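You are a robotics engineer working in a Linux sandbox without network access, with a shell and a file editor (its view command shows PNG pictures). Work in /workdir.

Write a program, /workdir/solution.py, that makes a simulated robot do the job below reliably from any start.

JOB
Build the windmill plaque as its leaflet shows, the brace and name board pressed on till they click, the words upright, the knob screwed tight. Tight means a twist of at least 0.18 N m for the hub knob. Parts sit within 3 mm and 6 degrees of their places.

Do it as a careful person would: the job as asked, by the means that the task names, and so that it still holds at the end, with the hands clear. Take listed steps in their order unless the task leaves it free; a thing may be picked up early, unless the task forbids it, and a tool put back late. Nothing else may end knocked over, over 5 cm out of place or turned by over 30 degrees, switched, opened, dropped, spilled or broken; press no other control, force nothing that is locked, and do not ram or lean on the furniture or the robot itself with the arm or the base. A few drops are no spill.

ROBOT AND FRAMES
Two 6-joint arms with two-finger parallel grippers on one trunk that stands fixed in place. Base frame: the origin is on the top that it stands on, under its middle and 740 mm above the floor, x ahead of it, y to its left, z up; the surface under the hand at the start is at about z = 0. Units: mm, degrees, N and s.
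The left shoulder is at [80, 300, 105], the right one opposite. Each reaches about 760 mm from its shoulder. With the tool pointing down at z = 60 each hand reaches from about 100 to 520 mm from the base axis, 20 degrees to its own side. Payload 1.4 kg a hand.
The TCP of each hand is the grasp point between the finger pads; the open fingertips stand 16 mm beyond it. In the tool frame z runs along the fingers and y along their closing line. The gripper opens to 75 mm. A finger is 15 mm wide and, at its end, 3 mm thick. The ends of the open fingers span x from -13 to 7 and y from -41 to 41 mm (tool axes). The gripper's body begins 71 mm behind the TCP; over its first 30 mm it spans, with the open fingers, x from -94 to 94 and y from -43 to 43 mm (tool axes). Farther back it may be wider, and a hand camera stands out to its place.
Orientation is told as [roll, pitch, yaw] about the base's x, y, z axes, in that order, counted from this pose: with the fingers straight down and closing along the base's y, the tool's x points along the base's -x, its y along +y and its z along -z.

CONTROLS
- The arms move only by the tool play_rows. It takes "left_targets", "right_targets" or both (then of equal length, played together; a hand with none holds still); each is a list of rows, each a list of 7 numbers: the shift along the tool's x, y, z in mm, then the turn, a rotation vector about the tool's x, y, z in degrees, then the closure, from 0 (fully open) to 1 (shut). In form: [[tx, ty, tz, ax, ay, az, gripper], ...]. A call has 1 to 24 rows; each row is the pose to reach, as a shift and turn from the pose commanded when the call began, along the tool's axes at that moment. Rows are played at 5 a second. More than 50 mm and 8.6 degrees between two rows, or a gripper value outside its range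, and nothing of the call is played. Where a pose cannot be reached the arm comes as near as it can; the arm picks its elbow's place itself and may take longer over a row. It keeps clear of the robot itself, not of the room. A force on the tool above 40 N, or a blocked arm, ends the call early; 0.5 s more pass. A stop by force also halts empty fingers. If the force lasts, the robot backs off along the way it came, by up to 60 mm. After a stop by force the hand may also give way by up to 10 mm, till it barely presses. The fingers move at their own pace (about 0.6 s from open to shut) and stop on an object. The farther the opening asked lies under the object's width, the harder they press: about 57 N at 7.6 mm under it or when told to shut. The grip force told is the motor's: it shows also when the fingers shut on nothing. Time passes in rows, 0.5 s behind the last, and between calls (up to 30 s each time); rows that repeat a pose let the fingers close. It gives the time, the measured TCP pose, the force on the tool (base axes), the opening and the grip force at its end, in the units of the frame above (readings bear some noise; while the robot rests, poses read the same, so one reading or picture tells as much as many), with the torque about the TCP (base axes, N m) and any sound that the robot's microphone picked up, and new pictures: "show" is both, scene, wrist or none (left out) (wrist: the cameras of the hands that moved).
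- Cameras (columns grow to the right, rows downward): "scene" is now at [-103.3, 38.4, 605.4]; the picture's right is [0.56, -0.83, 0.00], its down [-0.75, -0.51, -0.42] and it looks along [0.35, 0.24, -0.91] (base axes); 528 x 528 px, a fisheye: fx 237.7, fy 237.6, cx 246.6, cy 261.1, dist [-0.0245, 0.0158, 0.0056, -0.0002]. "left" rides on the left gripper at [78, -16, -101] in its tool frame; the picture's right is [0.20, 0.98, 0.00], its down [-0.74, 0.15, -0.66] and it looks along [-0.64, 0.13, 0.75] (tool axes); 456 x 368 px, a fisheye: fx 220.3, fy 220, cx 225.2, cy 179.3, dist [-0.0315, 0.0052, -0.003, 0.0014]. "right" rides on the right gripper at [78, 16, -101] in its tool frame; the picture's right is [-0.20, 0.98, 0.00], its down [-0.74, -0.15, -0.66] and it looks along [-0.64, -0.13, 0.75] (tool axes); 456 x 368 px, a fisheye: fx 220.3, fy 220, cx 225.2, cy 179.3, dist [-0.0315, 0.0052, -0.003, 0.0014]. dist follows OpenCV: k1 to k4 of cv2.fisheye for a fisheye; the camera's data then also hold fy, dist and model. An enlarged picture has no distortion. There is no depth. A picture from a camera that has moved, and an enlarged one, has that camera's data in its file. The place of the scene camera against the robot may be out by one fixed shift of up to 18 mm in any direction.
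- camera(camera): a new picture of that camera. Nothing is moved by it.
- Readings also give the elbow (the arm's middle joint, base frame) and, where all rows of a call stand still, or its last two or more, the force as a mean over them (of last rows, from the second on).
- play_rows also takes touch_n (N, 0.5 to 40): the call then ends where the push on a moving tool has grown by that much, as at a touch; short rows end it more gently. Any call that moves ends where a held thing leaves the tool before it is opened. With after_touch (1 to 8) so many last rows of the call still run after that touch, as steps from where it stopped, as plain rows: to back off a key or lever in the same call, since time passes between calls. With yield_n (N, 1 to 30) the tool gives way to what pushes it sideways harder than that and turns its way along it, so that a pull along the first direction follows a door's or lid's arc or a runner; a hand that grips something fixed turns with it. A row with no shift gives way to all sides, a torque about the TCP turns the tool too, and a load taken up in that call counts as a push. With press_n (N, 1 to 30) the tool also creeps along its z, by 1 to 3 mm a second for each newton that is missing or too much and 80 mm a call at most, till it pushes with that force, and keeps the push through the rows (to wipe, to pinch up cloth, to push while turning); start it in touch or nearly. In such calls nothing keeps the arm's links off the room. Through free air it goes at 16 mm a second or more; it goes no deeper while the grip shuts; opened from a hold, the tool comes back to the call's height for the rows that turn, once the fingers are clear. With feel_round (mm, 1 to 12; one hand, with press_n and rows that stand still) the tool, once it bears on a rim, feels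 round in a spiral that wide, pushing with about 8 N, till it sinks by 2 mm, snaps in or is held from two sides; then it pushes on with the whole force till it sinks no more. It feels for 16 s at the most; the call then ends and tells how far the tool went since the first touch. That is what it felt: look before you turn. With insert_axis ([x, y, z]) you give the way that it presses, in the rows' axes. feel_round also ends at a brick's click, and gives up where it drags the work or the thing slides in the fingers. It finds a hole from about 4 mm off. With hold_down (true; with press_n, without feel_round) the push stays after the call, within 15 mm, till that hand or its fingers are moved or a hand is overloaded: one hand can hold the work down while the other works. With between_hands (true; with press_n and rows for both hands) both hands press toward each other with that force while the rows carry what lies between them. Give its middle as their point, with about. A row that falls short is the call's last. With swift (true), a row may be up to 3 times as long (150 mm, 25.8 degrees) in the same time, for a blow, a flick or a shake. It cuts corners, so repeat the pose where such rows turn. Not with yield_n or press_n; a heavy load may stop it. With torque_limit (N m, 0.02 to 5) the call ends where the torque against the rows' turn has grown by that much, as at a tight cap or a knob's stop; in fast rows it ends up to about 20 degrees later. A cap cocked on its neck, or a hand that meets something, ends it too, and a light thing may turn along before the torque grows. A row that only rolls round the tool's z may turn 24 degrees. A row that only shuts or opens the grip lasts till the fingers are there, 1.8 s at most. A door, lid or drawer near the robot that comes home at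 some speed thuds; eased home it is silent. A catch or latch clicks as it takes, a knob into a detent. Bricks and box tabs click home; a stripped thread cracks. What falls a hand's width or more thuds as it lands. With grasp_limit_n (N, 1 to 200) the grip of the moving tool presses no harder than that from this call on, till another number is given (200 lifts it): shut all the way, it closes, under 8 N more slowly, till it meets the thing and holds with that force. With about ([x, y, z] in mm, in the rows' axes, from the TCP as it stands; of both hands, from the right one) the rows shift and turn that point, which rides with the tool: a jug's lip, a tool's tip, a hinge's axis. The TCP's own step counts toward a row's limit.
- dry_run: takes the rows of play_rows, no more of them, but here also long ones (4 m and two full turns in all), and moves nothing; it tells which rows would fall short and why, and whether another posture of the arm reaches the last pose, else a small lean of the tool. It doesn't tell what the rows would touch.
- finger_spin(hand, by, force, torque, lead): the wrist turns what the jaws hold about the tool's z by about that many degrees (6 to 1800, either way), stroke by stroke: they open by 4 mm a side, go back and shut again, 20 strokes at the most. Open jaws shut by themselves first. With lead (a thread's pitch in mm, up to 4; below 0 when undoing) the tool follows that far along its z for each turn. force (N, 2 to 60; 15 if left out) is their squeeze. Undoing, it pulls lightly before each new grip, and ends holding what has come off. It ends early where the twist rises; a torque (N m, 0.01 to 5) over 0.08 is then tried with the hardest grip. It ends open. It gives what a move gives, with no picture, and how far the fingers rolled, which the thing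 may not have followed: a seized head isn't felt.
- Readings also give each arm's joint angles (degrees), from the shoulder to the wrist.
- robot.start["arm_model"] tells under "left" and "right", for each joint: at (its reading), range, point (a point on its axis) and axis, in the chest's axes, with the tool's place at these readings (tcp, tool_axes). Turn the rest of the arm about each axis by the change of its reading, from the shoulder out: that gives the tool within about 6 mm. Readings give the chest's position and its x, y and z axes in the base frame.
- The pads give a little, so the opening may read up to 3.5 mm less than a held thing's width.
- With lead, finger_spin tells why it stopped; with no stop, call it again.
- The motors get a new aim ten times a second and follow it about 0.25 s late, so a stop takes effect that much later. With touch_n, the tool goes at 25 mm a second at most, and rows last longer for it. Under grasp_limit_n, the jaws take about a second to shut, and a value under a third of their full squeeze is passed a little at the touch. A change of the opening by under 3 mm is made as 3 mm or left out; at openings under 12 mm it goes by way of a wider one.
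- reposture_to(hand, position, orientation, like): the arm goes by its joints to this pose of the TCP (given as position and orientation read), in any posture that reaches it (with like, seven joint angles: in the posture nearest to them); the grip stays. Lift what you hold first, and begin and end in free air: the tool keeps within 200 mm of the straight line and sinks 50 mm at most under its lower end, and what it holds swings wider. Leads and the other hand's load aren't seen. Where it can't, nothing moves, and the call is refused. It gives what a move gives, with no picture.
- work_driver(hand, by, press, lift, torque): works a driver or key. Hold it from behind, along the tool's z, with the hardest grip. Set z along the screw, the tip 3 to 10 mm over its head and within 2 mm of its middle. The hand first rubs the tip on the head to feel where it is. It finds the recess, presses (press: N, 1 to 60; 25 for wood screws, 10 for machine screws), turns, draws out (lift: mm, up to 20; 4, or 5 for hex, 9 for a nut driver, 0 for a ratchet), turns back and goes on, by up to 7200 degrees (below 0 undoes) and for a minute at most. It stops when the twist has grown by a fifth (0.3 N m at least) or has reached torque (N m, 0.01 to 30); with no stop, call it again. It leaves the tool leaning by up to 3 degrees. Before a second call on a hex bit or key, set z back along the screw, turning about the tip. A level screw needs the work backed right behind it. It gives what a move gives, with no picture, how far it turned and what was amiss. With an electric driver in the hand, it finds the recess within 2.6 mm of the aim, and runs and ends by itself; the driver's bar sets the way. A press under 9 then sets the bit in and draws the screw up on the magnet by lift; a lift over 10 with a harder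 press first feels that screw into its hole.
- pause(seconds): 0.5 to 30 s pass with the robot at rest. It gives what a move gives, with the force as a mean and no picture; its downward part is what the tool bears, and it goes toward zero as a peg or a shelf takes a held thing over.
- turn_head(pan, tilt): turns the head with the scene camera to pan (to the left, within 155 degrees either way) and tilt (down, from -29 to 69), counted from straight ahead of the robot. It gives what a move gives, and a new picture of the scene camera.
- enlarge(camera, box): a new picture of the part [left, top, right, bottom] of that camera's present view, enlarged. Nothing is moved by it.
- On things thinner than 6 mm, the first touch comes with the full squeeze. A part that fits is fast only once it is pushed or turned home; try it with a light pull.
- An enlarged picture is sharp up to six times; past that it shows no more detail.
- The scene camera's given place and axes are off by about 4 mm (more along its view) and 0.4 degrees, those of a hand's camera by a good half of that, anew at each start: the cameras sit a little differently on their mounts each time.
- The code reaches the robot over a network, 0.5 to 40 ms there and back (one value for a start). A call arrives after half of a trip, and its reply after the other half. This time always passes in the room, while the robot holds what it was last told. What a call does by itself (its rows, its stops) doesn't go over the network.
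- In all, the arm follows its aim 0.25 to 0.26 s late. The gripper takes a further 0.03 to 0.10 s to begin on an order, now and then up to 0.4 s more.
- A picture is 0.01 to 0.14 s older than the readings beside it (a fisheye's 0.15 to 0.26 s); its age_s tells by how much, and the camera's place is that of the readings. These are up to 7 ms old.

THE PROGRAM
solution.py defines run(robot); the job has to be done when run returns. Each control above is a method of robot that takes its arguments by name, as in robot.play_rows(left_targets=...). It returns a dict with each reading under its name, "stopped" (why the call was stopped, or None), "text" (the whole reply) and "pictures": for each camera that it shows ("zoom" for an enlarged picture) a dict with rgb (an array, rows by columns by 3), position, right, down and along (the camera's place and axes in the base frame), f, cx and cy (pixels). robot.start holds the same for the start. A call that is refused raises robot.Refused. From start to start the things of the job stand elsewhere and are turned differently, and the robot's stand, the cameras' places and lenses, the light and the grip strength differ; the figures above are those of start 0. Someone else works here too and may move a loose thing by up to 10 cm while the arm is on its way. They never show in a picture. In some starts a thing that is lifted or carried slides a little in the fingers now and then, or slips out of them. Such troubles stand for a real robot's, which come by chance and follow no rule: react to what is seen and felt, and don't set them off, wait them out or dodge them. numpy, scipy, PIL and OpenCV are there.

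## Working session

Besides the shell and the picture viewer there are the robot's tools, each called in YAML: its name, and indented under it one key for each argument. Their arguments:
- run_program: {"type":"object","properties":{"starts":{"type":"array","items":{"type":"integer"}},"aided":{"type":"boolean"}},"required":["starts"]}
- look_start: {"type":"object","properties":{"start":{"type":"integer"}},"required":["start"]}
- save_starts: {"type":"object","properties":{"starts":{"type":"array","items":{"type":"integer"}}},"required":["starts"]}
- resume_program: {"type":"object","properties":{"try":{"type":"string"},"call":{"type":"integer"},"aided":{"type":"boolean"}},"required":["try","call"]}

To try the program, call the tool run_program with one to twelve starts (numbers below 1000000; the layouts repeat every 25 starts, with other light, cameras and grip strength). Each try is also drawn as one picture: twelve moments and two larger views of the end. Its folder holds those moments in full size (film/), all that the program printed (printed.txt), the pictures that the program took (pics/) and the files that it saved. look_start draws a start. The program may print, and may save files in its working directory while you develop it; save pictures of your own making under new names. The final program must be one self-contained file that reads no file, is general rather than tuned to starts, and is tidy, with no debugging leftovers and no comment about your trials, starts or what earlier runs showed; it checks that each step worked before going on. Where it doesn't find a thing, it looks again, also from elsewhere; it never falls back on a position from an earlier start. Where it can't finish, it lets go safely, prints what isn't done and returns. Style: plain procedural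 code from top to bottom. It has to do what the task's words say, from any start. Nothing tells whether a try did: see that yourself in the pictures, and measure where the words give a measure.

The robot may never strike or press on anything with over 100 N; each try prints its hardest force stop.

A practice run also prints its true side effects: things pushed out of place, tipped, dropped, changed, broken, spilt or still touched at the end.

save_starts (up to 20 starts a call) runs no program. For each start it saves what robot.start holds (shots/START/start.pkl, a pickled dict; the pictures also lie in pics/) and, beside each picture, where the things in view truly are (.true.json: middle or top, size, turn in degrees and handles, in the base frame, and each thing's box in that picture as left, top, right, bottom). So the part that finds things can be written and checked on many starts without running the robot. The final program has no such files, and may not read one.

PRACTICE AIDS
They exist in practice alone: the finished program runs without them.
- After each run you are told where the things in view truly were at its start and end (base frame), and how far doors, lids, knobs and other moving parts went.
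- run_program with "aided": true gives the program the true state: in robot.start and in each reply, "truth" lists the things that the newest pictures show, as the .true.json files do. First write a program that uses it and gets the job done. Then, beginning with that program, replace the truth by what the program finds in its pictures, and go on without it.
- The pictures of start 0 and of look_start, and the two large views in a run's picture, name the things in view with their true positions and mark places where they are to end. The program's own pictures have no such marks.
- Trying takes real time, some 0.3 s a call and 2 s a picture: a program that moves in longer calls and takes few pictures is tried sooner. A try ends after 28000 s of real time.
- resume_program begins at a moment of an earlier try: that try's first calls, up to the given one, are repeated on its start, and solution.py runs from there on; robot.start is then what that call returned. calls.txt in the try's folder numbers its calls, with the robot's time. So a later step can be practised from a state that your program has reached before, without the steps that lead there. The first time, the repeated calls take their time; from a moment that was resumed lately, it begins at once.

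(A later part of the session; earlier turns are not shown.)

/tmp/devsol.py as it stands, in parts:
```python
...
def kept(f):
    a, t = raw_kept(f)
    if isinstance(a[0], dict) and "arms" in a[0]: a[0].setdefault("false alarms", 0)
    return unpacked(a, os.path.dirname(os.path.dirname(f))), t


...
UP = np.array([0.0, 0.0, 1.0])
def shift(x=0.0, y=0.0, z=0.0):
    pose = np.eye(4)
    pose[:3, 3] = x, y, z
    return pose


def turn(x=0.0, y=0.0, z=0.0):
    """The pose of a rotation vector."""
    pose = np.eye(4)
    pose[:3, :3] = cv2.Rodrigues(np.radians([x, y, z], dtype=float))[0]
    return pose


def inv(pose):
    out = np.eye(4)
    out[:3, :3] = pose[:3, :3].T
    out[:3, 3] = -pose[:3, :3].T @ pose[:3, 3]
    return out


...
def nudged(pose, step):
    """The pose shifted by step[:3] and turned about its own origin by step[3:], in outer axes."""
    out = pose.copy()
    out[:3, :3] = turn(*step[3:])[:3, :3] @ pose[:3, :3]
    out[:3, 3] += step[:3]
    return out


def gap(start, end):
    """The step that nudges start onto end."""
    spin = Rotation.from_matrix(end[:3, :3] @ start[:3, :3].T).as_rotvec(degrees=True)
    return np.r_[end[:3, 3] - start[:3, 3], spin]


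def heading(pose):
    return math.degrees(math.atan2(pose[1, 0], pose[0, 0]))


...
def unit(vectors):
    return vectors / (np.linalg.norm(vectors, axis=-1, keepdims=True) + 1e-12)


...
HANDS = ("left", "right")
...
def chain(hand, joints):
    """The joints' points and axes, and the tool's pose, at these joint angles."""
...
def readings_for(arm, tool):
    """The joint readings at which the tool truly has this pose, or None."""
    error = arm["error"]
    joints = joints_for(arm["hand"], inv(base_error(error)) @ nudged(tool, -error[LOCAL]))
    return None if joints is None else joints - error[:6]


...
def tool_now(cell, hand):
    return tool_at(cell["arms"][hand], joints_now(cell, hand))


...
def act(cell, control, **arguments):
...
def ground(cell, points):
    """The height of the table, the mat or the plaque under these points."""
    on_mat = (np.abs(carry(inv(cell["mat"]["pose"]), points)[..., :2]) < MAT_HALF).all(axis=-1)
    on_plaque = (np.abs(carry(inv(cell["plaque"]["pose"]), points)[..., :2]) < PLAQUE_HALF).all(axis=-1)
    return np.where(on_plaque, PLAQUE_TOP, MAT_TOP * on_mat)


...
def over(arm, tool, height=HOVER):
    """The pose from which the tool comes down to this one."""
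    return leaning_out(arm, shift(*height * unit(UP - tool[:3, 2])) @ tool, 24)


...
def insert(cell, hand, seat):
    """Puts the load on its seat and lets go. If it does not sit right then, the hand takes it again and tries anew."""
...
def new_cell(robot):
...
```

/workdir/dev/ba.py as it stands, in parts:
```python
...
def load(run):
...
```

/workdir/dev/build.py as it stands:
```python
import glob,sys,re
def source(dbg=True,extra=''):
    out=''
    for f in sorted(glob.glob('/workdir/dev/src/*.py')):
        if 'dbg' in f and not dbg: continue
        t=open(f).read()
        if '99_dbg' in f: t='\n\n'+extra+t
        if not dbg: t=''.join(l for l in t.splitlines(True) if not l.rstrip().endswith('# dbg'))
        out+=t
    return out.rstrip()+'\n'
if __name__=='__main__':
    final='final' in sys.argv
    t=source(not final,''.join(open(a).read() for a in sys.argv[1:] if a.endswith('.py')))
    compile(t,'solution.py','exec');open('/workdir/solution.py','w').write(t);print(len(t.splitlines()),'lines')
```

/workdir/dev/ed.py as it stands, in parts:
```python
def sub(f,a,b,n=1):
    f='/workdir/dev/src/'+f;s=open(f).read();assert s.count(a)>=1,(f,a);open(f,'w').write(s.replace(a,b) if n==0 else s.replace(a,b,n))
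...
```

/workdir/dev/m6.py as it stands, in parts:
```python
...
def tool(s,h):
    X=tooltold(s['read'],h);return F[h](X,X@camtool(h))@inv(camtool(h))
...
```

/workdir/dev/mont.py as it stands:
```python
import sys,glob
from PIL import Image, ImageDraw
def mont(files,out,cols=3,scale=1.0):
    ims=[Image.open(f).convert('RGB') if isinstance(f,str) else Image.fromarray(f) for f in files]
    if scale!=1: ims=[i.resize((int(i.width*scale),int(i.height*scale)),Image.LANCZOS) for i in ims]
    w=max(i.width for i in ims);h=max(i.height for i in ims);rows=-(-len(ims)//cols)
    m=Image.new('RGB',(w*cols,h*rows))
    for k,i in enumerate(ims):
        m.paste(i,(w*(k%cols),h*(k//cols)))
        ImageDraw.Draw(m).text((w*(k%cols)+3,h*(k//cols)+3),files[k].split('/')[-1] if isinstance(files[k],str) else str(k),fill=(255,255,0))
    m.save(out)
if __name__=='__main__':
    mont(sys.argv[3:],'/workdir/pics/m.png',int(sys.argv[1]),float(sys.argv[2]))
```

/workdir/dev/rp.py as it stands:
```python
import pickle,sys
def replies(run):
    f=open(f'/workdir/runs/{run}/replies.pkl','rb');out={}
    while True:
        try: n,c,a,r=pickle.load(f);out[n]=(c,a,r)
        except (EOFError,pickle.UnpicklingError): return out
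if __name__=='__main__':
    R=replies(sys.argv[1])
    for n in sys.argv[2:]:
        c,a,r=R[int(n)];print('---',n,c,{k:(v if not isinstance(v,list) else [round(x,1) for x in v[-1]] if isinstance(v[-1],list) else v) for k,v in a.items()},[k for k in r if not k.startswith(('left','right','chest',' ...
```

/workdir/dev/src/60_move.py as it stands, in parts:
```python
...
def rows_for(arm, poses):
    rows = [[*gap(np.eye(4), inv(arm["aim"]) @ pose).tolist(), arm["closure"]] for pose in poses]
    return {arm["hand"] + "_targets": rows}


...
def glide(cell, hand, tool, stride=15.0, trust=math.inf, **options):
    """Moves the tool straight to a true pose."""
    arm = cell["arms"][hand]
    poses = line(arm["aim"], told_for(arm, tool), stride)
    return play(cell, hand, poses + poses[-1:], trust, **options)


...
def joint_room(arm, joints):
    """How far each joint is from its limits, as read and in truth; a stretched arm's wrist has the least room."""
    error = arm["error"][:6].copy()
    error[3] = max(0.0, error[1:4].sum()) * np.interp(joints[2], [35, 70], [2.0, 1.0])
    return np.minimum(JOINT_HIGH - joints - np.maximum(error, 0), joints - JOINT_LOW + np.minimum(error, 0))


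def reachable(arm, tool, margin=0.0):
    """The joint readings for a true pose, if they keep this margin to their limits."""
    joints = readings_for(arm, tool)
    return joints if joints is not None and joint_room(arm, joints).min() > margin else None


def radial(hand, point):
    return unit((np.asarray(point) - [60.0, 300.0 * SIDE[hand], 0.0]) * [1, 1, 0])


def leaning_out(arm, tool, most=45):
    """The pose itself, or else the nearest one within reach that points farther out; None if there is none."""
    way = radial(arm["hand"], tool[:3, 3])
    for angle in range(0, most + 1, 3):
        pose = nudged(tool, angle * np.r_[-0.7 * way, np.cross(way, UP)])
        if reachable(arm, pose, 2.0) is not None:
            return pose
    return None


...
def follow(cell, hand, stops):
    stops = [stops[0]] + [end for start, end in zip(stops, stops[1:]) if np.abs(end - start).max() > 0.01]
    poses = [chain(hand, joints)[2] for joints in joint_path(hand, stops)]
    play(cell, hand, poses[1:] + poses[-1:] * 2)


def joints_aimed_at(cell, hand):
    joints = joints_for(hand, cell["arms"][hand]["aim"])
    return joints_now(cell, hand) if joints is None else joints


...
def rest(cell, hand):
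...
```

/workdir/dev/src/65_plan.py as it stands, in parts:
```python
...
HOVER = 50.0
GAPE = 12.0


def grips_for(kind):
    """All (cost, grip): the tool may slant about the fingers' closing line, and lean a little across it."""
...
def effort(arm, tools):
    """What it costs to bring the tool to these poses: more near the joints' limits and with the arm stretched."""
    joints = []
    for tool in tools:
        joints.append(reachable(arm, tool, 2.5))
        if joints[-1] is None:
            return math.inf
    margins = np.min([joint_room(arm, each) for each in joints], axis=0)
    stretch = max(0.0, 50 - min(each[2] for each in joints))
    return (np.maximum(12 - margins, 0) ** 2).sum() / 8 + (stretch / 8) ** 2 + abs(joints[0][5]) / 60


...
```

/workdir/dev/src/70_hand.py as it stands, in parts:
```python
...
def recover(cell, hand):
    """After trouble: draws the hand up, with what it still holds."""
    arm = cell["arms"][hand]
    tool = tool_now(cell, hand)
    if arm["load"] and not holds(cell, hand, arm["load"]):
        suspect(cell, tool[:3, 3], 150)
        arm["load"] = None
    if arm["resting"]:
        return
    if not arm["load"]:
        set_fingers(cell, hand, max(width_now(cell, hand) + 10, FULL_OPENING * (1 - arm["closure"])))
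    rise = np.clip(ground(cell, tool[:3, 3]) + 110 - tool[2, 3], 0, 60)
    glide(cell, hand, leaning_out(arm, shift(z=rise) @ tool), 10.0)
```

```bash
cd /workdir/dev; cat > /tmp/j.py <<'P'
import sys; sys.path.insert(0,'/workdir/dev')
from env import *
f=open('/workdir/runs/037_start19/replies.pkl','rb')
R={}
while True:
    try: n,c,a,r=pickle.load(f); R[n]=(c,a,r)
    except EOFError: break
for n in (554,559,560,562,603,605,609,613,617,620,647,654,655,660,667,673,676,681,693,696,697):
    c,a,r=R[n]
    if 'right_joint angles' in r: print(n,c,r['right_joint angles'],r['right_position'],r['right_orientation'])
fs=sorted(glob.glob('/workdir/runs/037_start19/keep/*'))
for f in fs:
    if '0561' in f or '0695' in f or '0604' in f:
        a,t=kept(f)
        cell=a[0]
        if 'arms' in cell: print(f[-30:],cell['arms']['right']['error'], cell['plaque']['pose'][:3,3], heading(cell['plaque']['pose']))
import pickle
s=pickle.load(open('/workdir/shots/0/start.pkl','rb'))
print([j['range'] for j in s['arm_model']['right']['joints']] if 'joints' in s['arm_model']['right'] else s['arm_model']['right'])
P
python3 /tmp/j.py; grep -h "short " ../runs/03*/log.txt | grep -v dry | sed 's/.*(row [0-9]*: //' | cut -c1-30 | sort | uniq -c | sort -rn | head
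```

```text
554 play_rows [-35.8, -1.6, 0.0, 120.8, 77.1, 84.5, 29.7] [205.6, -358.7, 84.6] [-3.6, 16.8, -66.8]
559 play_rows [-34.8, 1.8, 0.0, 129.7, 64.9, 84.4, 30.3] [203.4, -352.9, 34.6] [-3.7, 17.0, -66.5]
562 play_rows [-35.0, 1.8, 0.0, 129.8, 64.8, 84.0, 30.5] [203.8, -352.7, 34.3] [-3.5, 17.1, -66.9]
605 play_rows [77.3, 21.3, 0.0, 105.8, 65.2, 102.3, -29.8] [172.8, -57.9, 32.6] [-4.5, 16.7, 107.8]
617 play_rows [26.3, 21.4, 0.0, 90.4, 67.1, 80.1, 116.0] [379.7, -66.6, 85.1] [-3.3, 9.4, -89.9]
620 play_rows [26.2, 21.3, 0.0, 91.4, 66.0, 79.9, 115.9] [379.3, -66.9, 81.5] [-3.3, 9.7, -89.9]
647 play_rows [25.7, 22.5, 0.0, 87.9, 69.7, 79.1, 114.1] [379.8, -67.3, 90.0] [-4.6, 9.9, -88.8]
654 play_rows [28.7, 26.9, 0.0, 79.0, 78.0, 85.5, 116.0] [381.0, -64.2, 93.7] [-5.4, 2.3, -87.5]
655 play_rows [28.2, 26.9, 0.0, 79.9, 77.4, 85.5, 116.0] [381.9, -67.8, 89.8] [-5.7, 2.2, -88.1]
660 play_rows [28.3, 26.8, 0.0, 80.7, 76.2, 85.4, 116.0] [382.2, -66.5, 87.0] [-5.4, 2.4, -88.0]
667 play_rows [28.8, 28.1, 0.0, 77.0, 80.0, 86.6, 116.0] [381.8, -66.6, 93.8] [-6.1, 0.8, -87.3]
673 play_rows [29.3, 29.0, 0.0, 75.4, 81.8, 88.4, 115.9] [381.9, -68.7, 93.2] [-6.3, -1.2, -86.7]
676 play_rows [29.2, 29.2, 0.0, 75.6, 81.6, 89.3, 115.9] [382.8, -71.8, 90.4] [-6.1, -2.2, -86.6]
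681 play_rows [29.6, 29.3, 0.0, 75.7, 81.6, 89.2, 115.9] [381.4, -69.3, 89.3] [-6.2, -2.1, -86.3]
693 play_rows [29.5, 29.6, 0.0, 77.6, 79.4, 89.2, 115.9] [382.5, -69.6, 79.4] [-6.2, -2.1, -86.4]
696 play_rows [29.5, 29.6, 0.0, 77.6, 79.4, 89.2, 115.9] [382.5, -69.6, 79.4] [-6.2, -2.1, -86.4]
697 play_rows [29.5, 29.8, 0.0, 77.2, 79.4, 89.1, 116.0] [383.2, -69.1, 79.5] [-6.2, -2.1, -86.4]
eep/0561_0188_place_camera.pkl [ -0.51   0.49  -0.22  -5.56  -1.07   1.77 -11.89 -12.18  -1.96  -0.46  -0.4    0.84   0.07   0.23  -0.24  -0.24  -0.09] [351.59 -32.93  25.  ] 0.09216226258286005
t19/keep/0561_0189_examine.pkl [ -0.51   0.47  -0.21  -5.57  -1.08   1.76 -11.86 -12.11  -1.97  -0.47  -0.4    0.94   0.28   0.23  -0.28  -0.31  -0.11] [351.59 -32.93  25.  ] 0.09216226258286005
eep/0604_0199_place_camera.pkl [ -0.5    0.5   -0.14  -5.62  -1.12   1.8  -11.93 -12.31  -2.08  -0.49  -0.41  -0.32  -0.12  -0.86   0.    -0.04  -0.08] [351.32 -32.5   25.  ] 0.03705351392641434
t19/keep/0604_0200_examine.pkl [ -0.51   0.5   -0.13  -5.63  -1.11   1.8  -11.82 -12.31  -2.11  -0.49  -0.42   0.01  -0.2   -1.02   0.03  -0.06  -0.08] [351.08 -32.32  25.  ] 0.004848685474697978
eep/0695_0222_place_camera.pkl [ -0.55   0.47  -0.22  -5.56  -1.15   1.8  -11.74 -12.39  -2.21  -0.49  -0.43  -0.    -0.04   0.27  -0.02   0.12  -0.02] [351.45 -32.3   25.  ] 0.04712992986330843
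19/keep/0695_0223_see_load.pkl [ -0.51   0.49  -0.21  -5.54  -1.15   1.78 -11.77 -12.26  -2.2   -0.49  -0.43  -0.15   0.32   0.26  -0.12   0.18   0.05] [351.87 -32.7   25.  ] -0.14980646374489967
{'at': [0.24, 24.88, 0.0, 72.62, 82.62, 89.87, 0.34], 'range': [[-148.0, 173.0], [-88.0, 118.0], [0.0, 0.0], [2.0, 175.0], [-88.0, 88.0], [2.0, 178.0], [-118.0, 118.0]], 'point': [[60.0, -300.0, -40.9], [80.0, -299.9, 0.0], [80.0, -299.9, 0.0], [191.1, -299.4, 239.5], [441.8, -298.4, 267.0], [481.1, -298.3, 192.9], [441.6, -298.3, 157.7]], 'axis': [[0.0, 0.0, 1.0], [-0.0041, 1.0, 0.0], [0.0, 0.0, 0.0], [-0.0041, 1.0, 0.0], [-0.0041, 1.0, 0.0], [-1.0, -0.0041, 0.0022], [-0.0022, 0.0023, -1.0]], 'slides': [False, False, False, False, False, False, False], 'tcp': [397.3, -298.0, 26.8], 'tool_axes': [[-1.0, 0.0018, 0.0022], [0.0018, 1.0, 0.0023], [-0.0022, 0.0023, -1.0]]}
     26 joint 6 at its end (1 is at th
     14 the arm would meet the other a
     10 joint 4 at its end (1 is at th
      2 the arm would meet the robot's
```

```bash
cd /workdir; ./dev/lg 037_start19 561 566 . | cut -c1-250; python3 dev/rp.py 037_start19 563 564 | cut -c1-1500; grep -h "short " runs/03*/log.txt | grep -v dry | grep -v "joint 6" | cut -c1-170
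```

```text
[561] register 1 False [(131, 0.87), (0, 0.0)]
[561] camera right [0.02 0.37 -0.05 -0.05 -0.09 -0.03] plaque 0 0.00
[561] examined red sail [220.69 -395.19 8.98] -68.32 0.03 164 0.69 [-0.02 -0.12 0.15 0.06 -0. -0. ]
[561] ends red sail 0.97
[562] lag right [0.42 0.31 -0.19 0.2 -0.13 -0.32] 0
[562] picked red sail [-0.52 -0.18 -0.06 0.07 -0.12 0.2 ] 9.20 0.00 0.00
[563] lag right [0.73 0.13 -1.58 0.09 -0.11 -0.27] 0
[563] TROUBLE the right arm does not reach
[564] lag right [0.3 -0.17 -0.39 -0.31 0.05 0.04] 0
[565] dry right [165.44 -50.29 19.47] every row is in reach
[565] put down red sail [160. -30. 0.] 105.00 False
[565] route right 2 18.00 15.00
--- 563 play_rows {'right_targets': [9.7, -2.3, -33.5, 0.0, 0.0, 0.1, 1.0]} ['stopped', 'text', 't']
t: 497.2
left_position: [249.0, 350.6, 159.4]
left_orientation: [-0.1, -4.1, 14.9]
left_force: [0.5, 1.1, 0.1]
left_wrist_torque: [0.0, -0.01, 0.03]
left_width: 22.1
left_grasp_force: 0.0
left_joint angles: [-15.1, -10.3, 0.0, 105.5, 80.7, 89.8, -0.2]
left_elbow: [34.1, 293.0, 365.0]
right_position: [204.2, -353.4, 67.8]
right_orientation: [-3.6, 17.0, -67.0]
right_force: [0.8, 0.9, -1.7]
right_wrist_torque: [0.03, -0.03, -0.03]
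right_width: 9.2
right_grasp_force: 49.5
right_joint angles: [-35.1, -1.2, 0.0, 124.5, 73.1, 84.2, 30.6]
right_elbow: [71.9, -307.9, 369.0]
right joints allow a turn about the tool's z of: [90.0, -160.0]
--- 564 play_rows {'right_targets': [17.7, -4.5, -52.5, -2.0, -2.2, -0.3, 1.0]} ['stopped', 'text', 't']
t: 499.2
left_position: [249.0, 350.6, 159.4]
left_orientation: [-0.1, -4.1, 14.9]
left_force: [0.3, 0.1, 0.2]
left_wrist_torque: [0.0, 0.01, -0.02]
left_width: 22.1
left_grasp_force: 0.0
left_joint angles: [-15.1, -10.3, 0.0, 105.5, 80.7, 89.8, -0.2]
left_elbow: [34.1, 293.0, 365.0]
right_position: [202.6, -352.6, 123.5]
right_orientation: [-1.7, 14.5, -66.5]
right_force: [-0.8, -0.1, -0.7]
right_wrist_torque: [0.02, -0.04, -0.01]
right_width: 9.2
right_grasp_force: 49.9
right_joint angles: [-35.3, -7.2, 0.0, 115.8, 84.7, 84.0, 30.3]
right_elbow: [49.0, -292.0, 366.8]
right joints allow a turn about the tool's z of: [50.0, -130.0]
[96] short left [3] 4 w 3 (row 3: the arm would meet the robot's body; short by 4.0 mm and 0.0 degrees)
[97] short left [1] 1 w 1 (row 1: the arm would meet the robot's body; short by 5.0 mm and 0.0 degrees)
[319] short right [4] 5 w 4 (row 4: joint 4 at its end (1 is at the shoulder); short by 4.0 mm and 6.0 degrees)
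[320] short right [2] 2 w 2 (row 2: joint 4 at its end (1 is at the shoulder); short by 4.0 mm and 5.0 degrees)
[323] short right [2] 3 w 2 (row 2: joint 4 at its end (1 is at the shoulder); short by 5.0 mm and 5.0 degrees)
[324] short right [1] 1 w 1 (row 1: joint 4 at its end (1 is at the shoulder); short by 5.0 mm and 4.0 degrees)
[325] short right [1] 2 w 1 (row 1: joint 4 at its end (1 is at the shoulder); short by 5.0 mm and 4.0 degrees)
[326] short right [1] 1 w 1 (row 1: joint 4 at its end (1 is at the shoulder); short by 6.0 mm and 4.0 degrees)
[327] short right [1] 2 w 1 (row 1: joint 4 at its end (1 is at the shoulder); short by 6.0 mm and 4.0 degrees)
[328] short right [1] 1 w 1 (row 1: joint 4 at its end (1 is at the shoulder); short by 6.0 mm and 3.0 degrees)
[329] short right [1] 2 w 1 (row 1: joint 4 at its end (1 is at the shoulder); short by 7.0 mm and 3.0 degrees)
[330] short right [1] 1 w 1 (row 1: joint 4 at its end (1 is at the shoulder); short by 6.0 mm and 3.0 degrees)
[539] short left [5] 29 w 5 (row 5: the arm would meet the other arm; short by 15.0 mm and 0.0 degrees)
[540] short left [1] 25 w 1 (row 1: the arm would meet the other arm; short by 18.0 mm and 0.0 degrees)
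[541] short left [1] 25 w 1 (row 1: the arm would meet the other arm; short by 18.0 mm and 0.0 degrees)
[542] short left [1] 25 w 1 (row 1: the arm would meet the other arm; short by 18.0 mm and 0.0 degrees)
[543] short left [1] 25 w 1 (row 1: the arm would meet the other arm; short by 18.0 mm and 0.0 degrees)
[544] short left [1] 25 w 1 (row 1: the arm would meet the other arm; short by 18.0 mm and 0.0 degrees)
[545] short left [1] 25 w 1 (row 1: the arm would meet the other arm; short by 19.0 mm and 0.0 degrees)
[676] short left [2] 10 w 2 (row 2: the arm would meet the other arm; short by 3.0 mm and 0.0 degrees)
[677] short left [1] 8 w 1 (row 1: the arm would meet the other arm; short by 26.0 mm and 0.0 degrees)
[678] short left [1] 8 w 1 (row 1: the arm would meet the other arm; short by 24.0 mm and 0.0 degrees)
[679] short left [1] 8 w 1 (row 1: the arm would meet the other arm; short by 23.0 mm and 0.0 degrees)
[680] short left [1] 8 w 1 (row 1: the arm would meet the other arm; short by 23.0 mm and 0.0 degrees)
[681] short left [1] 8 w 1 (row 1: the arm would meet the other arm; short by 24.0 mm and 0.0 degrees)
[799] short left [6] 24 w 6 (row 6: the arm would meet the other arm; short by 23.0 mm and 0.0 degrees)
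```

```bash
cd /workdir; cat > /tmp/e.py <<'P'
import sys; sys.path.insert(0,'/workdir/dev')
from ed import *
sub('60_move.py','''    rows = [[*gap(np.eye(4), inv(arm["aim"]) @ pose).tolist(), arm["closure"]] for pose in poses]
    return {arm["hand"] + "_targets": rows}
''','''    """The rows that lead through these poses; a turn that has begun goes on past half a turn."""
    rows = np.array([[*gap(np.eye(4), inv(arm["aim"]) @ pose), arm["closure"]] for pose in poses])
    for before, after in zip(rows[:, 3:6], rows[1:, 3:6]):
        if np.linalg.norm(after - before) > 180:
            after -= 360 * unit(after)
    return {arm["hand"] + "_targets": rows.tolist()}
''')
sub('60_move.py','''    return joints if joints is not None and joint_room(arm, joints).min() > margin else None
''','''    return joints if joints is not None and (joint_room(arm, joints) > margin).all() else None
''')
sub('60_move.py','''    """The pose itself, or else the nearest one within reach that points farther out; None if there is none."""
    way = radial(arm["hand"], tool[:3, 3])
    for angle in range(0, most + 1, 3):
        pose = nudged(tool, angle * np.r_[-0.7 * way, np.cross(way, UP)])
''','''    """The pose itself, or else the nearest one within reach that points farther out or is rolled a little, or None."""
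    way = radial(arm["hand"], tool[:3, 3])
    for angle, roll in itertools.product(range(0, most + 1, 3), (0, 3, -3, 6, -6)):
        pose = nudged(tool, angle * np.r_[-0.7 * way, np.cross(way, UP)]) @ turn(z=roll)
''')
sub('65_plan.py','''GAPE = 12.0
''','''GAPE = 12.0
# What a plan leaves free of each joint's range; the last joint has to make up for a load that slides.
JOINT_RESERVE = np.array([3.0, 3.0, 2.5, 2.5, 3.0, 8.0])
''')
sub('65_plan.py','''reachable(arm, tool, 2.5))''','''reachable(arm, tool, JOINT_RESERVE))''')
sub('65_plan.py','''    margins = np.min([joint_room(arm, each) for each in joints], axis=0)
    stretch = max(0.0, 50 - min(each[2] for each in joints))
    return (np.maximum(12 - margins, 0) ** 2).sum() / 8''','''    margins = np.min([joint_room(arm, each) for each in joints], axis=0) - JOINT_RESERVE
    stretch = max(0.0, 50 - min(each[2] for each in joints))
    return (np.maximum(9.5 - margins, 0) ** 2).sum() / 8''')
sub('70_hand.py','''    rise = np.clip(ground(cell, tool[:3, 3]) + 110 - tool[2, 3], 0, 60)
    glide(cell, hand, leaning_out(arm, shift(z=rise) @ tool), 10.0)
''','''    raised = shift(z=np.clip(ground(cell, tool[:3, 3]) + 110 - tool[2, 3], 0, 60)) @ tool
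    leant = leaning_out(arm, raised)
    glide(cell, hand, raised if leant is None else leant, 10.0)
''')
P
python3 /tmp/e.py; cat dev/ed.py | head -20; cat dev/build.py; cat dev/x/go.py; cat dev/x/go.json
```

```text
def sub(f,a,b,n=1):
    f='/workdir/dev/src/'+f;s=open(f).read();assert s.count(a)>=1,(f,a);open(f,'w').write(s.replace(a,b) if n==0 else s.replace(a,b,n))
def between(f,a,b,new):
    f='/workdir/dev/src/'+f;s=open(f).read();i=s.index(a);j=s.index(b,i) if b else len(s);open(f,'w').write(s[:i]+new+s[j:])
import glob,sys,re
def source(dbg=True,extra=''):
    out=''
    for f in sorted(glob.glob('/workdir/dev/src/*.py')):
        if 'dbg' in f and not dbg: continue
        t=open(f).read()
        if '99_dbg' in f: t='\n\n'+extra+t
        if not dbg: t=''.join(l for l in t.splitlines(True) if not l.rstrip().endswith('# dbg'))
        out+=t
    return out.rstrip()+'\n'
if __name__=='__main__':
    final='final' in sys.argv
    t=source(not final,''.join(open(a).read() for a in sys.argv[1:] if a.endswith('.py')))
    compile(t,'solution.py','exec');open('/workdir/solution.py','w').write(t);print(len(t.splitlines()),'lines')
def run(robot):
    import json, re
    def far(run, call):
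        cell = raw_kept(sorted(glob.glob("/workdir/runs/%s/keep/%04d_*_advance.pkl" % (run, call)))[0])[0][0]
        if "t" in robot.start: return abs(cell["reading"]["t"] - robot.start["t"])
        eye = list(robot.start["pictures"].values())[0]["position"]
        return min(math.dist(eye, carry(told_tool(cell["reading"], h), [78, -16 * SIDE[h], -101])) for h in HANDS)
    run, call, n = min(json.load(open("/workdir/dev/x/go.json")), key=lambda e: far(*e[:2]))
    cell, = thaw(robot, run, call, "advance")
    goal = len(cell["mounted"]) + n
    for _ in range(14):
        tried(cell, next_move)
        if len(cell["mounted"]) >= goal: break
    print(run, len(cell["mounted"]), goal, cell["trouble"])
[["030_start9",324,1],["030_start4",575,3],["030_start6",184,1]]
```

```bash
cd /workdir; cat > /tmp/e.py <<'P'
import sys; sys.path.insert(0,'/workdir/dev')
from ed import *
sub('60_move.py','''    for angle, roll in itertools.product(range(0, most + 1, 3), (0, 3, -3, 6, -6)):
''','''    ways_out = itertools.product(range(0, most + 1, 3), (0, 3, -3, 7, -7))
    for angle, roll in sorted(ways_out, key=lambda pair: pair[0] + 2 * abs(pair[1])):
''')
P
python3 /tmp/e.py
cat > dev/x/dry.py <<'P'
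def run(robot):
    cell = new_cell(robot)
    for hand in HANDS: rest(cell, hand)
    arm = cell["arms"]["right"]
    j = joints_aimed_at(cell, "right"); a = j.copy(); a[5] = 105; a[0] = 30
    follow(cell, "right", [j, a])
    for end in ([70, 21, 100, 65, 100, -105], [-30, 5, 120, 70, 84, -110], [60, 21, 100, 65, 100, -60]):
        poses = [chain("right", q)[2] for q in np.linspace(a, end, 5)[1:]]
        r = rows_for(arm, poses + poses[-1:])
        print(np.array(r["right_targets"]).round())
        print(act(cell, "dry_run", **r)["text"][:300])
P
python3 dev/build.py dev/x/dry.py
cat > /tmp/j.py <<'P'
import sys; sys.path.insert(0,'/workdir/dev')
from env import *
f=[f for f in sorted(glob.glob('/workdir/runs/037_start19/keep/*')) if '0695_0223' in f][0]
a,t=kept(f);cell=a[0];arm=cell['arms']['right'];tool=tool_now(cell,'right')
for p in (over(arm,tool,22.),over(arm,tool),leaning_out(arm,shift(z=60)@tool)):
    print(gap(tool,p),readings_for(arm,p))
P
cd dev; python3 /tmp/j.py; ls ../shots | wc -l; ls ../shots | tr '\n' ' '
```

```text
2485 lines
[ 0.34 -0.1  22.    0.09 -0.03  3.  ] [ 29.25  30.07  71.82  84.61  89.18 112.72]
[-2.68 -2.61 49.99  3.38 -5.05  3.  ] [ 28.84  23.22  76.3   81.03  88.54 112.39]
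[-3.45 -2.39 60.    3.38 -5.05  3.  ] [ 28.9   23.3   73.9   83.35  88.53 112.45]
20
0 1 10 11 12 13 14 15 16 17 18 19 2 3 4 5 6 7 8 9 
```

run_program:
  starts: [0]

```text
start 0: the program ran to its end; ended at 7 s after 6 calls; force stops 0; side effects: none; picture: runs/038_start0/film.png
truly, at the start (base frame, mm): pallet plaque middle [334.0, 199.0, 52.0], turned -91.0 degrees; tower leg middle [427.0, 398.0, 15.0], turned -2.0 degrees; tower leg middle [512.0, 294.0, 15.0], turned -95.0 degrees; slotted wheel middle [506.0, 550.0, 17.0], turned -22.0 degrees; red windmill sail middle [173.0, -18.0, 19.0], turned -34.0 degrees; silver windmill sail middle [469.0, -4.0, 19.0], turned -86.0 degrees; red windmill sail middle [189.0, -141.0, 19.0], turned -41.0 degrees; silver windmill sail middle [297.0, -1.0, 19.0], turned -90.0 degrees; red windmill sail middle [301.0, -228.0, 19.0], turned -165.0 degrees; silver windmill sail middle [384.0, -111.0, 19.0], turned -95.0 degrees; red windmill sail middle [382.0, -2.0, 19.0], turned -96.0 degrees; silver windmill sail middle [453.0, -226.0, 19.0], turned -4.0 degrees; white hub cover middle [156.0, 556.0, 10.0], turned -158.0 degrees; tower brace middle [302.0, 394.0, 15.0], turned -87.0 degrees; red name board middle [200.0, 402.0, 15.0], turned -155.0 degrees; hub knob middle [260.0, 593.0, 24.0], turned -51.0 degrees
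truly, at the end (base frame, mm): pallet plaque middle [334.0, 199.0, 52.0], turned -91.0 degrees; tower leg middle [427.0, 398.0, 15.0], turned -2.0 degrees; tower leg middle [512.0, 294.0, 15.0], turned -95.0 degrees; slotted wheel middle [506.0, 550.0, 17.0], turned -22.0 degrees; red windmill sail middle [173.0, -18.0, 19.0], turned -34.0 degrees; silver windmill sail middle [469.0, -4.0, 19.0], turned -86.0 degrees; red windmill sail middle [189.0, -141.0, 19.0], turned -41.0 degrees; silver windmill sail middle [297.0, -1.0, 19.0], turned -90.0 degrees; red windmill sail middle [301.0, -228.0, 19.0], turned -165.0 degrees; silver windmill sail middle [384.0, -111.0, 19.0], turned -95.0 degrees; red windmill sail middle [382.0, -2.0, 19.0], turned -96.0 degrees; silver windmill sail middle [453.0, -226.0, 19.0], turned -4.0 degrees; tower brace middle [302.0, 394.0, 15.0], turned -87.0 degrees; red name board middle [200.0, 402.0, 15.0], turned -155.0 degrees; hub knob middle [260.0, 593.0, 24.0], turned -51.0 degrees; green project board middle [344.0, 199.0, 5.0], turned -91.0 degrees
[[  21.  -25.   27.    3.   -2.  -62.    0.]
 [  25.  -21.   53.    7.   -1. -125.    0.]
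 [  57.    9.   83.   14.    3. -187.    0.]
 [ 133.   18.  121.   27.   16. -248.    0.]
 [ 133.   18.  121.   27.   16. -248.    0.]]
every row is in reach
[[ -67.  -19.   28.    4.    2.  -38.    0.]
 [-149.  -46.   52.    5.    8.  -77.    0.]
 [-228.  -71.   81.   -2.   16. -115.    0.]
 [-286.  -92.  116.  -15.   18. -152.    0.]
 [-286.  -92.  116.  -15.   18. -152.    0.]]
every row is in reach
[[  19.  -14.   28.    3.   -2.  -49.    0.]
 [  22.  -16.   55.    7.   -3.  -97.    0.]
 [  31.    3.   84.   12.   -1. -146.    0.]
 [  65.   29.  118.   21.    4. -195.    0.]
 [  65.   29.  118.   21.    4. -195.    0.]]
every row is in reach
```

```bash
cd /workdir; python3 dev/build.py; cd dev; export OMP_NUM_THREADS=1 OPENBLAS_NUM_THREADS=1; (timeout 200 python3 audit.py 5 19 1 2 3 4 5 6 7 8 9 > /tmp/a1.txt 2>&1 &) ; timeout 200 python3 audit.py 6 19 10 11 12 13 14 15 16 17 18 0 > /tmp/a2.txt 2>&1; sleep 3; cat /tmp/a1.txt /tmp/a2.txt | cut -c1-420
```

```text
2474 lines
19 5 knob:('right', -130) | cover:('right', 20)
1 5 relay knob [167. 156.]->[220. 150.   9.] | knob:('right', -130) | cover:('right', 20)
2 5 relay red sail [ 320. -521.]->[250.  60.   9.] | knob:('right', -150) | cover:('right', 20)
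3 5 relay red sail [ 319. -208.]->[310.  60.   9.] | relay silver sail [ 475. -166.]->[220.  60.   9.] | knob:('left', -150) | cover:('left', 20)
4 5 relay name board [212. 333.]->[280.  90.   9.] | relay silver sail [ 524. -435.]->[250.  90.   9.] ROLLED | knob:('right', -150) | cover:('right', 20)
5 5 knob:('right', -150) | cover:('right', 20)
6 5 relay name board [189. 267.]->[250.  30.   9.] | knob:('right', -150) | cover:('right', 20)
7 5 relay name board [245. 353.]->[250. 180.   9.] | knob:('right', -130) | cover:('right', 20)
Traceback (most recent call last):
  File "/workdir/dev/audit.py", line 56, in <module>
    for s in sys.argv[2:]: audit(int(s),int(sys.argv[1]))
                           ~~~~~^^^^^^^^^^^^^^^^^^^^^^^^^
  File "/workdir/dev/audit.py", line 42, in audit
    t=time.time();part,hand,grip,seat,spot=choose(cell,kind,seats)
                                           ~~~~~~^^^^^^^^^^^^^^^^^
  File "/tmp/devsol.py", line 2340, in choose
    plan = min(plans, key=lambda plan: plan[0])
ValueError: min() iterable argument is empty
19 6 knob:('right', -110) | cover:('right', 20)
10 6 relay leg [430. 335.]->[130. 210.   0.] | relay red sail [ 218. -203.]->[220.  30.   9.] | relay red sail [94. 69.]->[ 250. -120.    9.] | relay silver sail [ 409. -225.]->[220.   0.   9.] | relay knob [166. 488.]->[220.  30.   9.] | knob:('left', -150) | cover:('left', 20)
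11 6 relay leg [445. 353.]->[220. -30.   9.] | relay red sail [ 231. -230.]->[250. -30.   9.] | relay red sail [ 371. -257.]->[250. -30.   9.] | relay red sail [146.  -2.]->[220.   0.   9.] | relay silver sail [ 499. -144.]->[220.   0.   9.] | knob:('left', -150) | cover:('left', 20)
12 6 relay name board [213. 275.]->[250.  60.   9.] | relay red sail [ 215. -321.]->[250.  60.   9.] | knob:('right', -150) | cover:('right', 20)
13 6 relay red sail [ 167. -266.]->[100.  60.   0.] | relay silver sail [ 532. -414.]->[130.   0.   0.] | knob:('right', -110) | cover:('right', 20)
14 6 relay red sail [343.  30.]->[190.  60.   9.] | relay silver sail [ 343. -100.]->[220.  60.   9.] | relay silver sail [ 449. -119.]->[220.  60.   9.] | knob:('left', -150) | cover:('left', 20)
15 6 relay leg [426. 126.]->[220.  90.   9.] | knob:('right', -150) | cover:('right', 20)
16 6 knob:('right', -110) | cover:('right', 20)
17 6 knob:('right', -150) | cover:('right', 20)
18 6 relay silver sail [ 513. -491.]->[280.  90.   9.] | relay knob [182.  45.]->[220.  30.   9.] | knob:('right', -150) | cover:('right', 20)
0 6 relay red sail [ 301. -228.]->[250. -90.   9.] | relay silver sail [ 453. -226.]->[250.  30.   9.] | knob:('left', -150) | cover:('left', 20)
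```

run_program:
  starts: [20,21,22,23]

```text
start 20: the program ran to its end; ended at 1279 s after 1011 calls; force stops 0; side effects: none; picture: runs/039_start20/film.png
truly, at the start (base frame, mm): pallet plaque middle [340.0, -20.0, 52.0], turned -90.0 degrees; tower leg middle [430.0, 181.0, 15.0], turned -1.0 degrees; tower leg middle [430.0, 135.0, 15.0], turned 1.0 degrees; slotted wheel middle [449.0, 379.0, 17.0], turned 170.0 degrees; red windmill sail middle [191.0, -224.0, 19.0], turned 86.0 degrees; silver windmill sail middle [479.0, -220.0, 19.0], turned -85.0 degrees; red windmill sail middle [186.0, -375.0, 19.0], turned 120.0 degrees; silver windmill sail middle [307.0, -220.0, 19.0], turned -89.0 degrees; red windmill sail middle [302.0, -403.0, 19.0], turned 105.0 degrees; silver windmill sail middle [393.0, -350.0, 19.0], turned -93.0 degrees; red windmill sail middle [393.0, -220.0, 19.0], turned -95.0 degrees; silver windmill sail middle [499.0, -363.0, 19.0], turned 151.0 degrees; white hub cover middle [230.0, 170.0, 15.0], turned -90.0 degrees; tower brace middle [305.0, 175.0, 15.0], turned -86.0 degrees; red name board middle [216.0, 355.0, 15.0], turned -146.0 degrees; hub knob middle [142.0, 202.0, 15.0], turned 165.0 degrees
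truly, at the end (base frame, mm): pallet plaque middle [340.0, -20.0, 52.0], turned -90.0 degrees; tower leg middle [273.0, 12.0, 31.0], turned -15.0 degrees; tower leg middle [272.0, -51.0, 31.0], turned 15.0 degrees; slotted wheel middle [380.0, -20.0, 63.0], turned 91.0 degrees; red windmill sail middle [439.0, -19.0, 69.0], turned 1.0 degrees; silver windmill sail middle [423.0, -60.0, 69.0], turned -43.0 degrees; red windmill sail middle [380.0, 40.0, 69.0], turned 90.0 degrees; silver windmill sail middle [338.0, 22.0, 69.0], turned 135.0 degrees; red windmill sail middle [380.0, -79.0, 69.0], turned -90.0 degrees; silver windmill sail middle [421.0, 23.0, 69.0], turned 46.0 degrees; red windmill sail middle [321.0, -23.0, 69.0], turned -177.0 degrees; silver windmill sail middle [338.0, -62.0, 69.0], turned -135.0 degrees; white hub cover middle [379.0, -20.0, 77.0], turned -153.0 degrees; tower brace middle [262.0, -20.0, 43.0], turned -90.0 degrees; red name board middle [214.0, -20.0, 43.0], turned -90.0 degrees; hub knob middle [380.0, -20.0, 97.0], turned 106.0 degrees

start 21: the program ran to its end; ended at 1311 s after 1064 calls; force stops 0; side effects: none; picture: runs/039_start21/film.png
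truly, at the start (base frame, mm): pallet plaque middle [340.0, -20.0, 52.0], turned -90.0 degrees; tower leg middle [430.0, 181.0, 15.0], turned -1.0 degrees; tower leg middle [430.0, 135.0, 15.0], turned 1.0 degrees; slotted wheel middle [483.0, 360.0, 17.0], turned 58.0 degrees; red windmill sail middle [87.0, -149.0, 10.0], turned -2.0 degrees; silver windmill sail middle [495.0, -242.0, 19.0], turned 97.0 degrees; red windmill sail middle [186.0, -398.0, 19.0], turned -133.0 degrees; silver windmill sail middle [307.0, -220.0, 19.0], turned -89.0 degrees; red windmill sail middle [307.0, -350.0, 19.0], turned -91.0 degrees; silver windmill sail middle [393.0, -350.0, 19.0], turned -93.0 degrees; red windmill sail middle [393.0, -220.0, 19.0], turned -95.0 degrees; silver windmill sail middle [507.0, -378.0, 19.0], turned 33.0 degrees; white hub cover middle [68.0, 127.0, 6.0], turned -85.0 degrees; tower brace middle [305.0, 175.0, 15.0], turned -86.0 degrees; red name board middle [231.0, 324.0, 15.0], turned -55.0 degrees; hub knob middle [149.0, 176.0, 15.0], turned -133.0 degrees
truly, at the end (base frame, mm): pallet plaque middle [339.0, -20.0, 52.0], turned -90.0 degrees; tower leg middle [271.0, 11.0, 31.0], turned -15.0 degrees; tower leg middle [271.0, -51.0, 31.0], turned 15.0 degrees; slotted wheel middle [379.0, -20.0, 63.0], turned 0.0 degrees; red windmill sail middle [379.0, 39.0, 69.0], turned 89.0 degrees; silver windmill sail middle [337.0, 21.0, 69.0], turned 136.0 degrees; red windmill sail middle [380.0, -80.0, 69.0], turned -89.0 degrees; silver windmill sail middle [337.0, -63.0, 69.0], turned -135.0 degrees; red windmill sail middle [438.0, -21.0, 69.0], turned -1.0 degrees; silver windmill sail middle [420.0, 22.0, 69.0], turned 45.0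 degrees; red windmill sail middle [319.0, -22.0, 69.0], turned -178.0 degrees; silver windmill sail middle [422.0, -62.0, 69.0], turned -44.0 degrees; white hub cover middle [379.0, -19.0, 77.0], turned 32.0 degrees; tower brace middle [261.0, -20.0, 43.0], turned -90.0 degrees; red name board middle [213.0, -20.0, 43.0], turned -90.0 degrees; hub knob middle [379.0, -20.0, 97.0], turned 171.0 degrees

start 22: the program ran to its end; ended at 1239 s after 1109 calls; force stops 0; side effects: none; picture: runs/039_start22/film.png
truly, at the start (base frame, mm): pallet plaque middle [340.0, -70.0, 52.0], turned -90.0 degrees; tower leg middle [460.0, 167.0, 15.0], turned -44.0 degrees; tower leg middle [430.0, 85.0, 15.0], turned 1.0 degrees; slotted wheel middle [435.0, 346.0, 17.0], turned 76.0 degrees; red windmill sail middle [164.0, -252.0, 16.0], turned -4.0 degrees; silver windmill sail middle [479.0, -270.0, 19.0], turned -85.0 degrees; red windmill sail middle [221.0, -400.0, 19.0], turned -87.0 degrees; silver windmill sail middle [307.0, -270.0, 19.0], turned -89.0 degrees; red windmill sail middle [308.0, -475.0, 19.0], turned 76.0 degrees; silver windmill sail middle [393.0, -400.0, 19.0], turned -93.0 degrees; red windmill sail middle [393.0, -270.0, 19.0], turned -95.0 degrees; silver windmill sail middle [506.0, -444.0, 19.0], turned 174.0 degrees; white hub cover middle [104.0, 65.0, 6.0], turned 80.0 degrees; tower brace middle [305.0, 125.0, 15.0], turned -86.0 degrees; red name board middle [204.0, 325.0, 15.0], turned 146.0 degrees; hub knob middle [144.0, 214.0, 15.0], turned 85.0 degrees
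truly, at the end (base frame, mm): pallet plaque middle [340.0, -70.0, 52.0], turned -90.0 degrees; tower leg middle [272.0, -101.0, 31.0], turned 15.0 degrees; tower leg middle [273.0, -39.0, 31.0], turned -15.0 degrees; slotted wheel middle [380.0, -71.0, 63.0], turned 0.0 degrees; red windmill sail middle [380.0, -130.0, 69.0], turned -90.0 degrees; silver windmill sail middle [337.0, -29.0, 69.0], turned 136.0 degrees; red windmill sail middle [379.0, -11.0, 69.0], turned 91.0 degrees; silver windmill sail middle [338.0, -113.0, 69.0], turned -135.0 degrees; red windmill sail middle [439.0, -71.0, 69.0], turned -1.0 degrees; silver windmill sail middle [422.0, -113.0, 69.0], turned -45.0 degrees; red windmill sail middle [320.0, -70.0, 69.0], turned 180.0 degrees; silver windmill sail middle [422.0, -28.0, 69.0], turned 45.0 degrees; white hub cover middle [379.0, -70.0, 77.0], turned 75.0 degrees; tower brace middle [262.0, -70.0, 43.0], turned -90.0 degrees; red name board middle [214.0, -70.0, 43.0], turned -90.0 degrees; hub knob middle [380.0, -71.0, 97.0], turned -34.0 degrees

start 23: the program ran to its end; ended at 3461 s after 1467 calls; force stops 0; side effects: none; picture: runs/039_start23/film.png
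truly, at the start (base frame, mm): pallet plaque middle [340.0, -120.0, 52.0], turned -90.0 degrees; tower leg middle [430.0, 81.0, 15.0], turned -1.0 degrees; tower leg middle [430.0, 35.0, 15.0], turned 1.0 degrees; slotted wheel middle [492.0, 208.0, 17.0], turned -179.0 degrees; red windmill sail middle [199.0, -329.0, 19.0], turned 67.0 degrees; silver windmill sail middle [479.0, -320.0, 19.0], turned -85.0 degrees; red windmill sail middle [183.0, -481.0, 19.0], turned 72.0 degrees; silver windmill sail middle [310.0, -451.0, 19.0], turned 98.0 degrees; red windmill sail middle [387.0, -444.0, 19.0], turned -93.0 degrees; silver windmill sail middle [483.0, -428.0, 19.0], turned 142.0 degrees; red windmill sail middle [426.0, -546.0, 19.0], turned -1.0 degrees; silver windmill sail middle [389.0, -302.0, 19.0], turned 63.0 degrees; white hub cover middle [161.0, 58.0, 11.0], turned -72.0 degrees; tower brace middle [345.0, 157.0, 15.0], turned 111.0 degrees; red name board middle [183.0, 212.0, 15.0], turned -165.0 degrees; hub knob middle [258.0, 42.0, 24.0], turned -5.0 degrees
truly, at the end (base frame, mm): pallet plaque middle [340.0, -120.0, 52.0], turned -90.0 degrees; tower leg middle [272.0, -88.0, 31.0], turned -15.0 degrees; tower leg middle [273.0, -151.0, 31.0], turned 15.0 degrees; slotted wheel middle [492.0, 208.0, 17.0], turned -179.0 degrees; red windmill sail middle [199.0, -329.0, 19.0], turned 67.0 degrees; silver windmill sail middle [479.0, -320.0, 19.0], turned -85.0 degrees; red windmill sail middle [183.0, -481.0, 19.0], turned 72.0 degrees; silver windmill sail middle [310.0, -451.0, 19.0], turned 98.0 degrees; red windmill sail middle [387.0, -444.0, 19.0], turned -93.0 degrees; silver windmill sail middle [483.0, -428.0, 19.0],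 turned 142.0 degrees; red windmill sail middle [426.0, -546.0, 19.0], turned -1.0 degrees; silver windmill sail middle [389.0, -302.0, 19.0], turned 63.0 degrees; white hub cover middle [161.0, 58.0, 11.0], turned -72.0 degrees; tower brace middle [313.0, 212.0, 15.0], turned 112.0 degrees; red name board middle [183.0, 212.0, 15.0], turned -165.0 degrees; hub knob middle [258.0, 42.0, 24.0], turned -5.0 degrees
Not mounted: brace, name board, wheel, red sail, red sail, red sail, red sail, silver sail, silver sail, silver sail, silver sail, cover, knob (no brace is to be found).
```

```bash
cd /workdir; ./dev/lg 039_start23 0 260 | grep -v "dry " | cut -c1-200 | tail -90; grep -c TROUBLE runs/039_start2*/log.txt; grep -h TROUBLE runs/039_start2[012]/log.txt
```

```text
[41] facing leg 0.98 0.09
[42] picked leg [-0.08 0.01 2.21 -0.2 0.11 -0.03] 12.90 0.00 0.00
[47] load leg [(129, 0.88)] [-0.3 -0.16 -0.29 -0.33 0.05 0.06]
[47] off seat [-0.17 -0.91 39.7 0.88 0.27 -0.29]
[50] load leg [(133, 0.88)] [-0.29 -0.15 -0.35 -0.25 0.06 0.06]
[50] off seat [-0.68 2.2 24.01 0.13 0.13 0.05]
[53] try [0. 0.] [-0.52 0.16]
[56] stirred [-0.88 -0.21 14.86] [2.2, -2.6, 0.9]
[57] down 9.00 [-0.19 0.08 10.31] [0.3, -0.9, 0.7]
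[58] down 3.00 [-0.94 0.29 3.05] [0.2, -1.3, 1.0]
[59] down -3.00 [-0.96 -0.2 -0.66] [2.7, -2.9, 4.4]
[61] load leg [(72, 0.84)] [-0.47 -0.22 -0.27 0.09 -0.38 0.07]
[61] off seat [0.24 0.14 0.33 -0.75 -0.22 0.08]
[67] verify leg 178 0.89 [-0.04 0.57 0.21 1.23 0.12 0.26]
[67] plan leg [7.6] [417.37 27.06 8.98] right direct
[72] examined leg [417.28 27.38 9. ] 0.49 0.01 227 0.92 [0.01 -0. 0.02 0. 0. 0. ]
[72] ends leg 0.87
[72] facing leg 1.00 0.15
[73] plan leg [1.6] [417.28 27.38 9. ] right direct
[77] examined leg [417.27 27.42 9. ] 0.51 0.02 233 0.89 [0.03 0. 0.03 0. 0.02 -0. ]
[77] ends leg 0.89
[77] facing leg 1.00 0.15
[82] examined leg [417.25 27.34 9. ] 0.42 0.01 266 0.85 [0.01 -0. 0.01 0. 0.01 -0. ]
[82] ends leg 0.87
[82] facing leg 1.00 0.17
[83] picked leg [0.55 0.23 -0.42 -0.24 -0.19 0.04] 12.90 0.00 0.00
[88] load leg [(118, 0.83)] [-0.9 -0.04 -0.33 0.17 -0.28 0.09]
[88] off seat [-1.1 1.84 42.7 0.15 -0.81 -0.32]
[91] load leg [(122, 0.88)] [-0.94 0.06 -0.42 -0.04 -0.39 0.05]
[91] off seat [1.59 0.1 24.87 0.38 -0.49 0.12]
[92] try [0. 0.] [0.47 0.18]
[95] stirred [-0.43 0.16 15.19] [-1.0, -0.4, 0.5]
[96] down 9.00 [-0.43 0.23 9.84] [0.3, -1.1, 0.3]
[97] down 3.00 [-0.62 0.7 3.08] [0.1, -1.3, 1.0]
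[98] down -3.00 [-0.29 1.02 -0.67] [-0.3, 0.1, 10.1]
[100] load leg [(73, 0.71), (79, 0.68)] [-0.08 -0.16 -0.05 0.02 0.12 -0.12]
[100] off seat [0.41 -0.36 -0.5 -0.36 0.5 -0.05]
[106] verify leg 134 0.90 [0.76 -0.06 0.07 -0.18 -0.25 -0.24]
[107] plan brace [3.6] [332.93 149.64 8.97] left direct
[111] examined brace [333.23 150.17 9. ] 110.85 0.01 219 0.92 [0.01 -0.03 0.05 0.02 0. -0. ]
[111] ends brace 0.92
[111] plan brace [-2.5] [333.23 150.17 9. ] left direct
[115] examined brace [326.24 148.78 9. ] 111.29 0.00 201 0.55 [0.05 0.01 -0. -0. 0. 0. ]
[115] ends brace 0.02
[115] TROUBLE the brace is not where it was seen
[118] hunt brace 0 [371. 80.97] 2.12
[120] hunt brace 0 [287. 224.97] 2.03
[122] hunt brace 0 [431. 197.97] 1.30
[124] hunt brace 0 [287. -477.03] 1.10
[128] hunt brace 0 [335. -12.03] 1.02
[131] hunt brace 75 [605. -747.03] 0.34
[134] hunt brace 75 [566. -363.03] 0.62
[136] hunt brace 75 [404. -246.03] 1.50
[138] hunt brace 75 [236. -240.03] 0.72
[141] hunt brace 75 [128. 470.97] 0.33
[146] hunt brace 75 [605. -159.03] 0.33
[150] hunt brace 75 [-70. 32.97] 0.33
[154] hunt brace 75 [-70. -747.03] 0.32
[159] hunt brace 75 [605. -9.03] 0.30
[163] hunt brace 75 [461. 125.97] 1.04
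[167] hunt brace 75 [104. -399.03] 0.30
[171] hunt brace 75 [395. -747.03] 0.28
[175] hunt brace 75 [56. 296.97] 0.26
[180] hunt brace 75 [53. -267.03] 0.23
[186] hunt brace 75 [257. 44.97] 1.75
[189] hunt brace 75 [461. -387.03] 0.19
[192] hunt brace 75 [605. -258.03] 0.13
[194] hunt brace 75 [26. -9.03] 0.12
[198] hunt brace 75 [272. 470.97] 0.09
[202] hunt brace 75 [68. -504.03] 0.07
[206] hunt brace 75 [605. 470.97] 0.07
[209] hunt brace 75 [56. 200.97] 0.06
[214] hunt brace 75 [50. 392.97] 0.06
[214] hunt brace 75 [365. -120.03] 0.06
[216] hunt brace 75 [527. -81.03] 0.07
[218] hunt brace -75 [470. 179.97] 2.07
[222] gone cover [509.52 13.51 10.17]
[222] hunt brace -75 [341. -243.03] 1.23
[225] hunt brace -75 [326. -12.03] 1.19
[232] TROUBLE no brace is to be found
[232] hunt brace 0 [389. -459.03] 1.06
[234] hunt brace 0 [188. -453.03] 0.75
[237] hunt brace 0 [143. 470.97] 0.45
[241] hunt brace 75 [605. -6.03] 0.34
[245] hunt brace 75 [467. 125.97] 0.90
[249] hunt brace 75 [605. -234.03] 0.33
[252] hunt brace 75 [605. -747.03] 0.31
[254] hunt brace 75 [566. -363.03] 0.36
[256] hunt brace 75 [401. -246.03] 1.46
[258] hunt brace 75 [233. -240.03] 0.69
runs/039_start20/log.txt:0
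runs/039_start21/log.txt:3
runs/039_start22/log.txt:1
runs/039_start23/log.txt:13
[301] TROUBLE the red sail is not where it was seen
[596] TROUBLE the silver sail is not where it was seen
[723] TROUBLE the cover is not where it was seen
[611] TROUBLE the silver sail is not where it was seen
```

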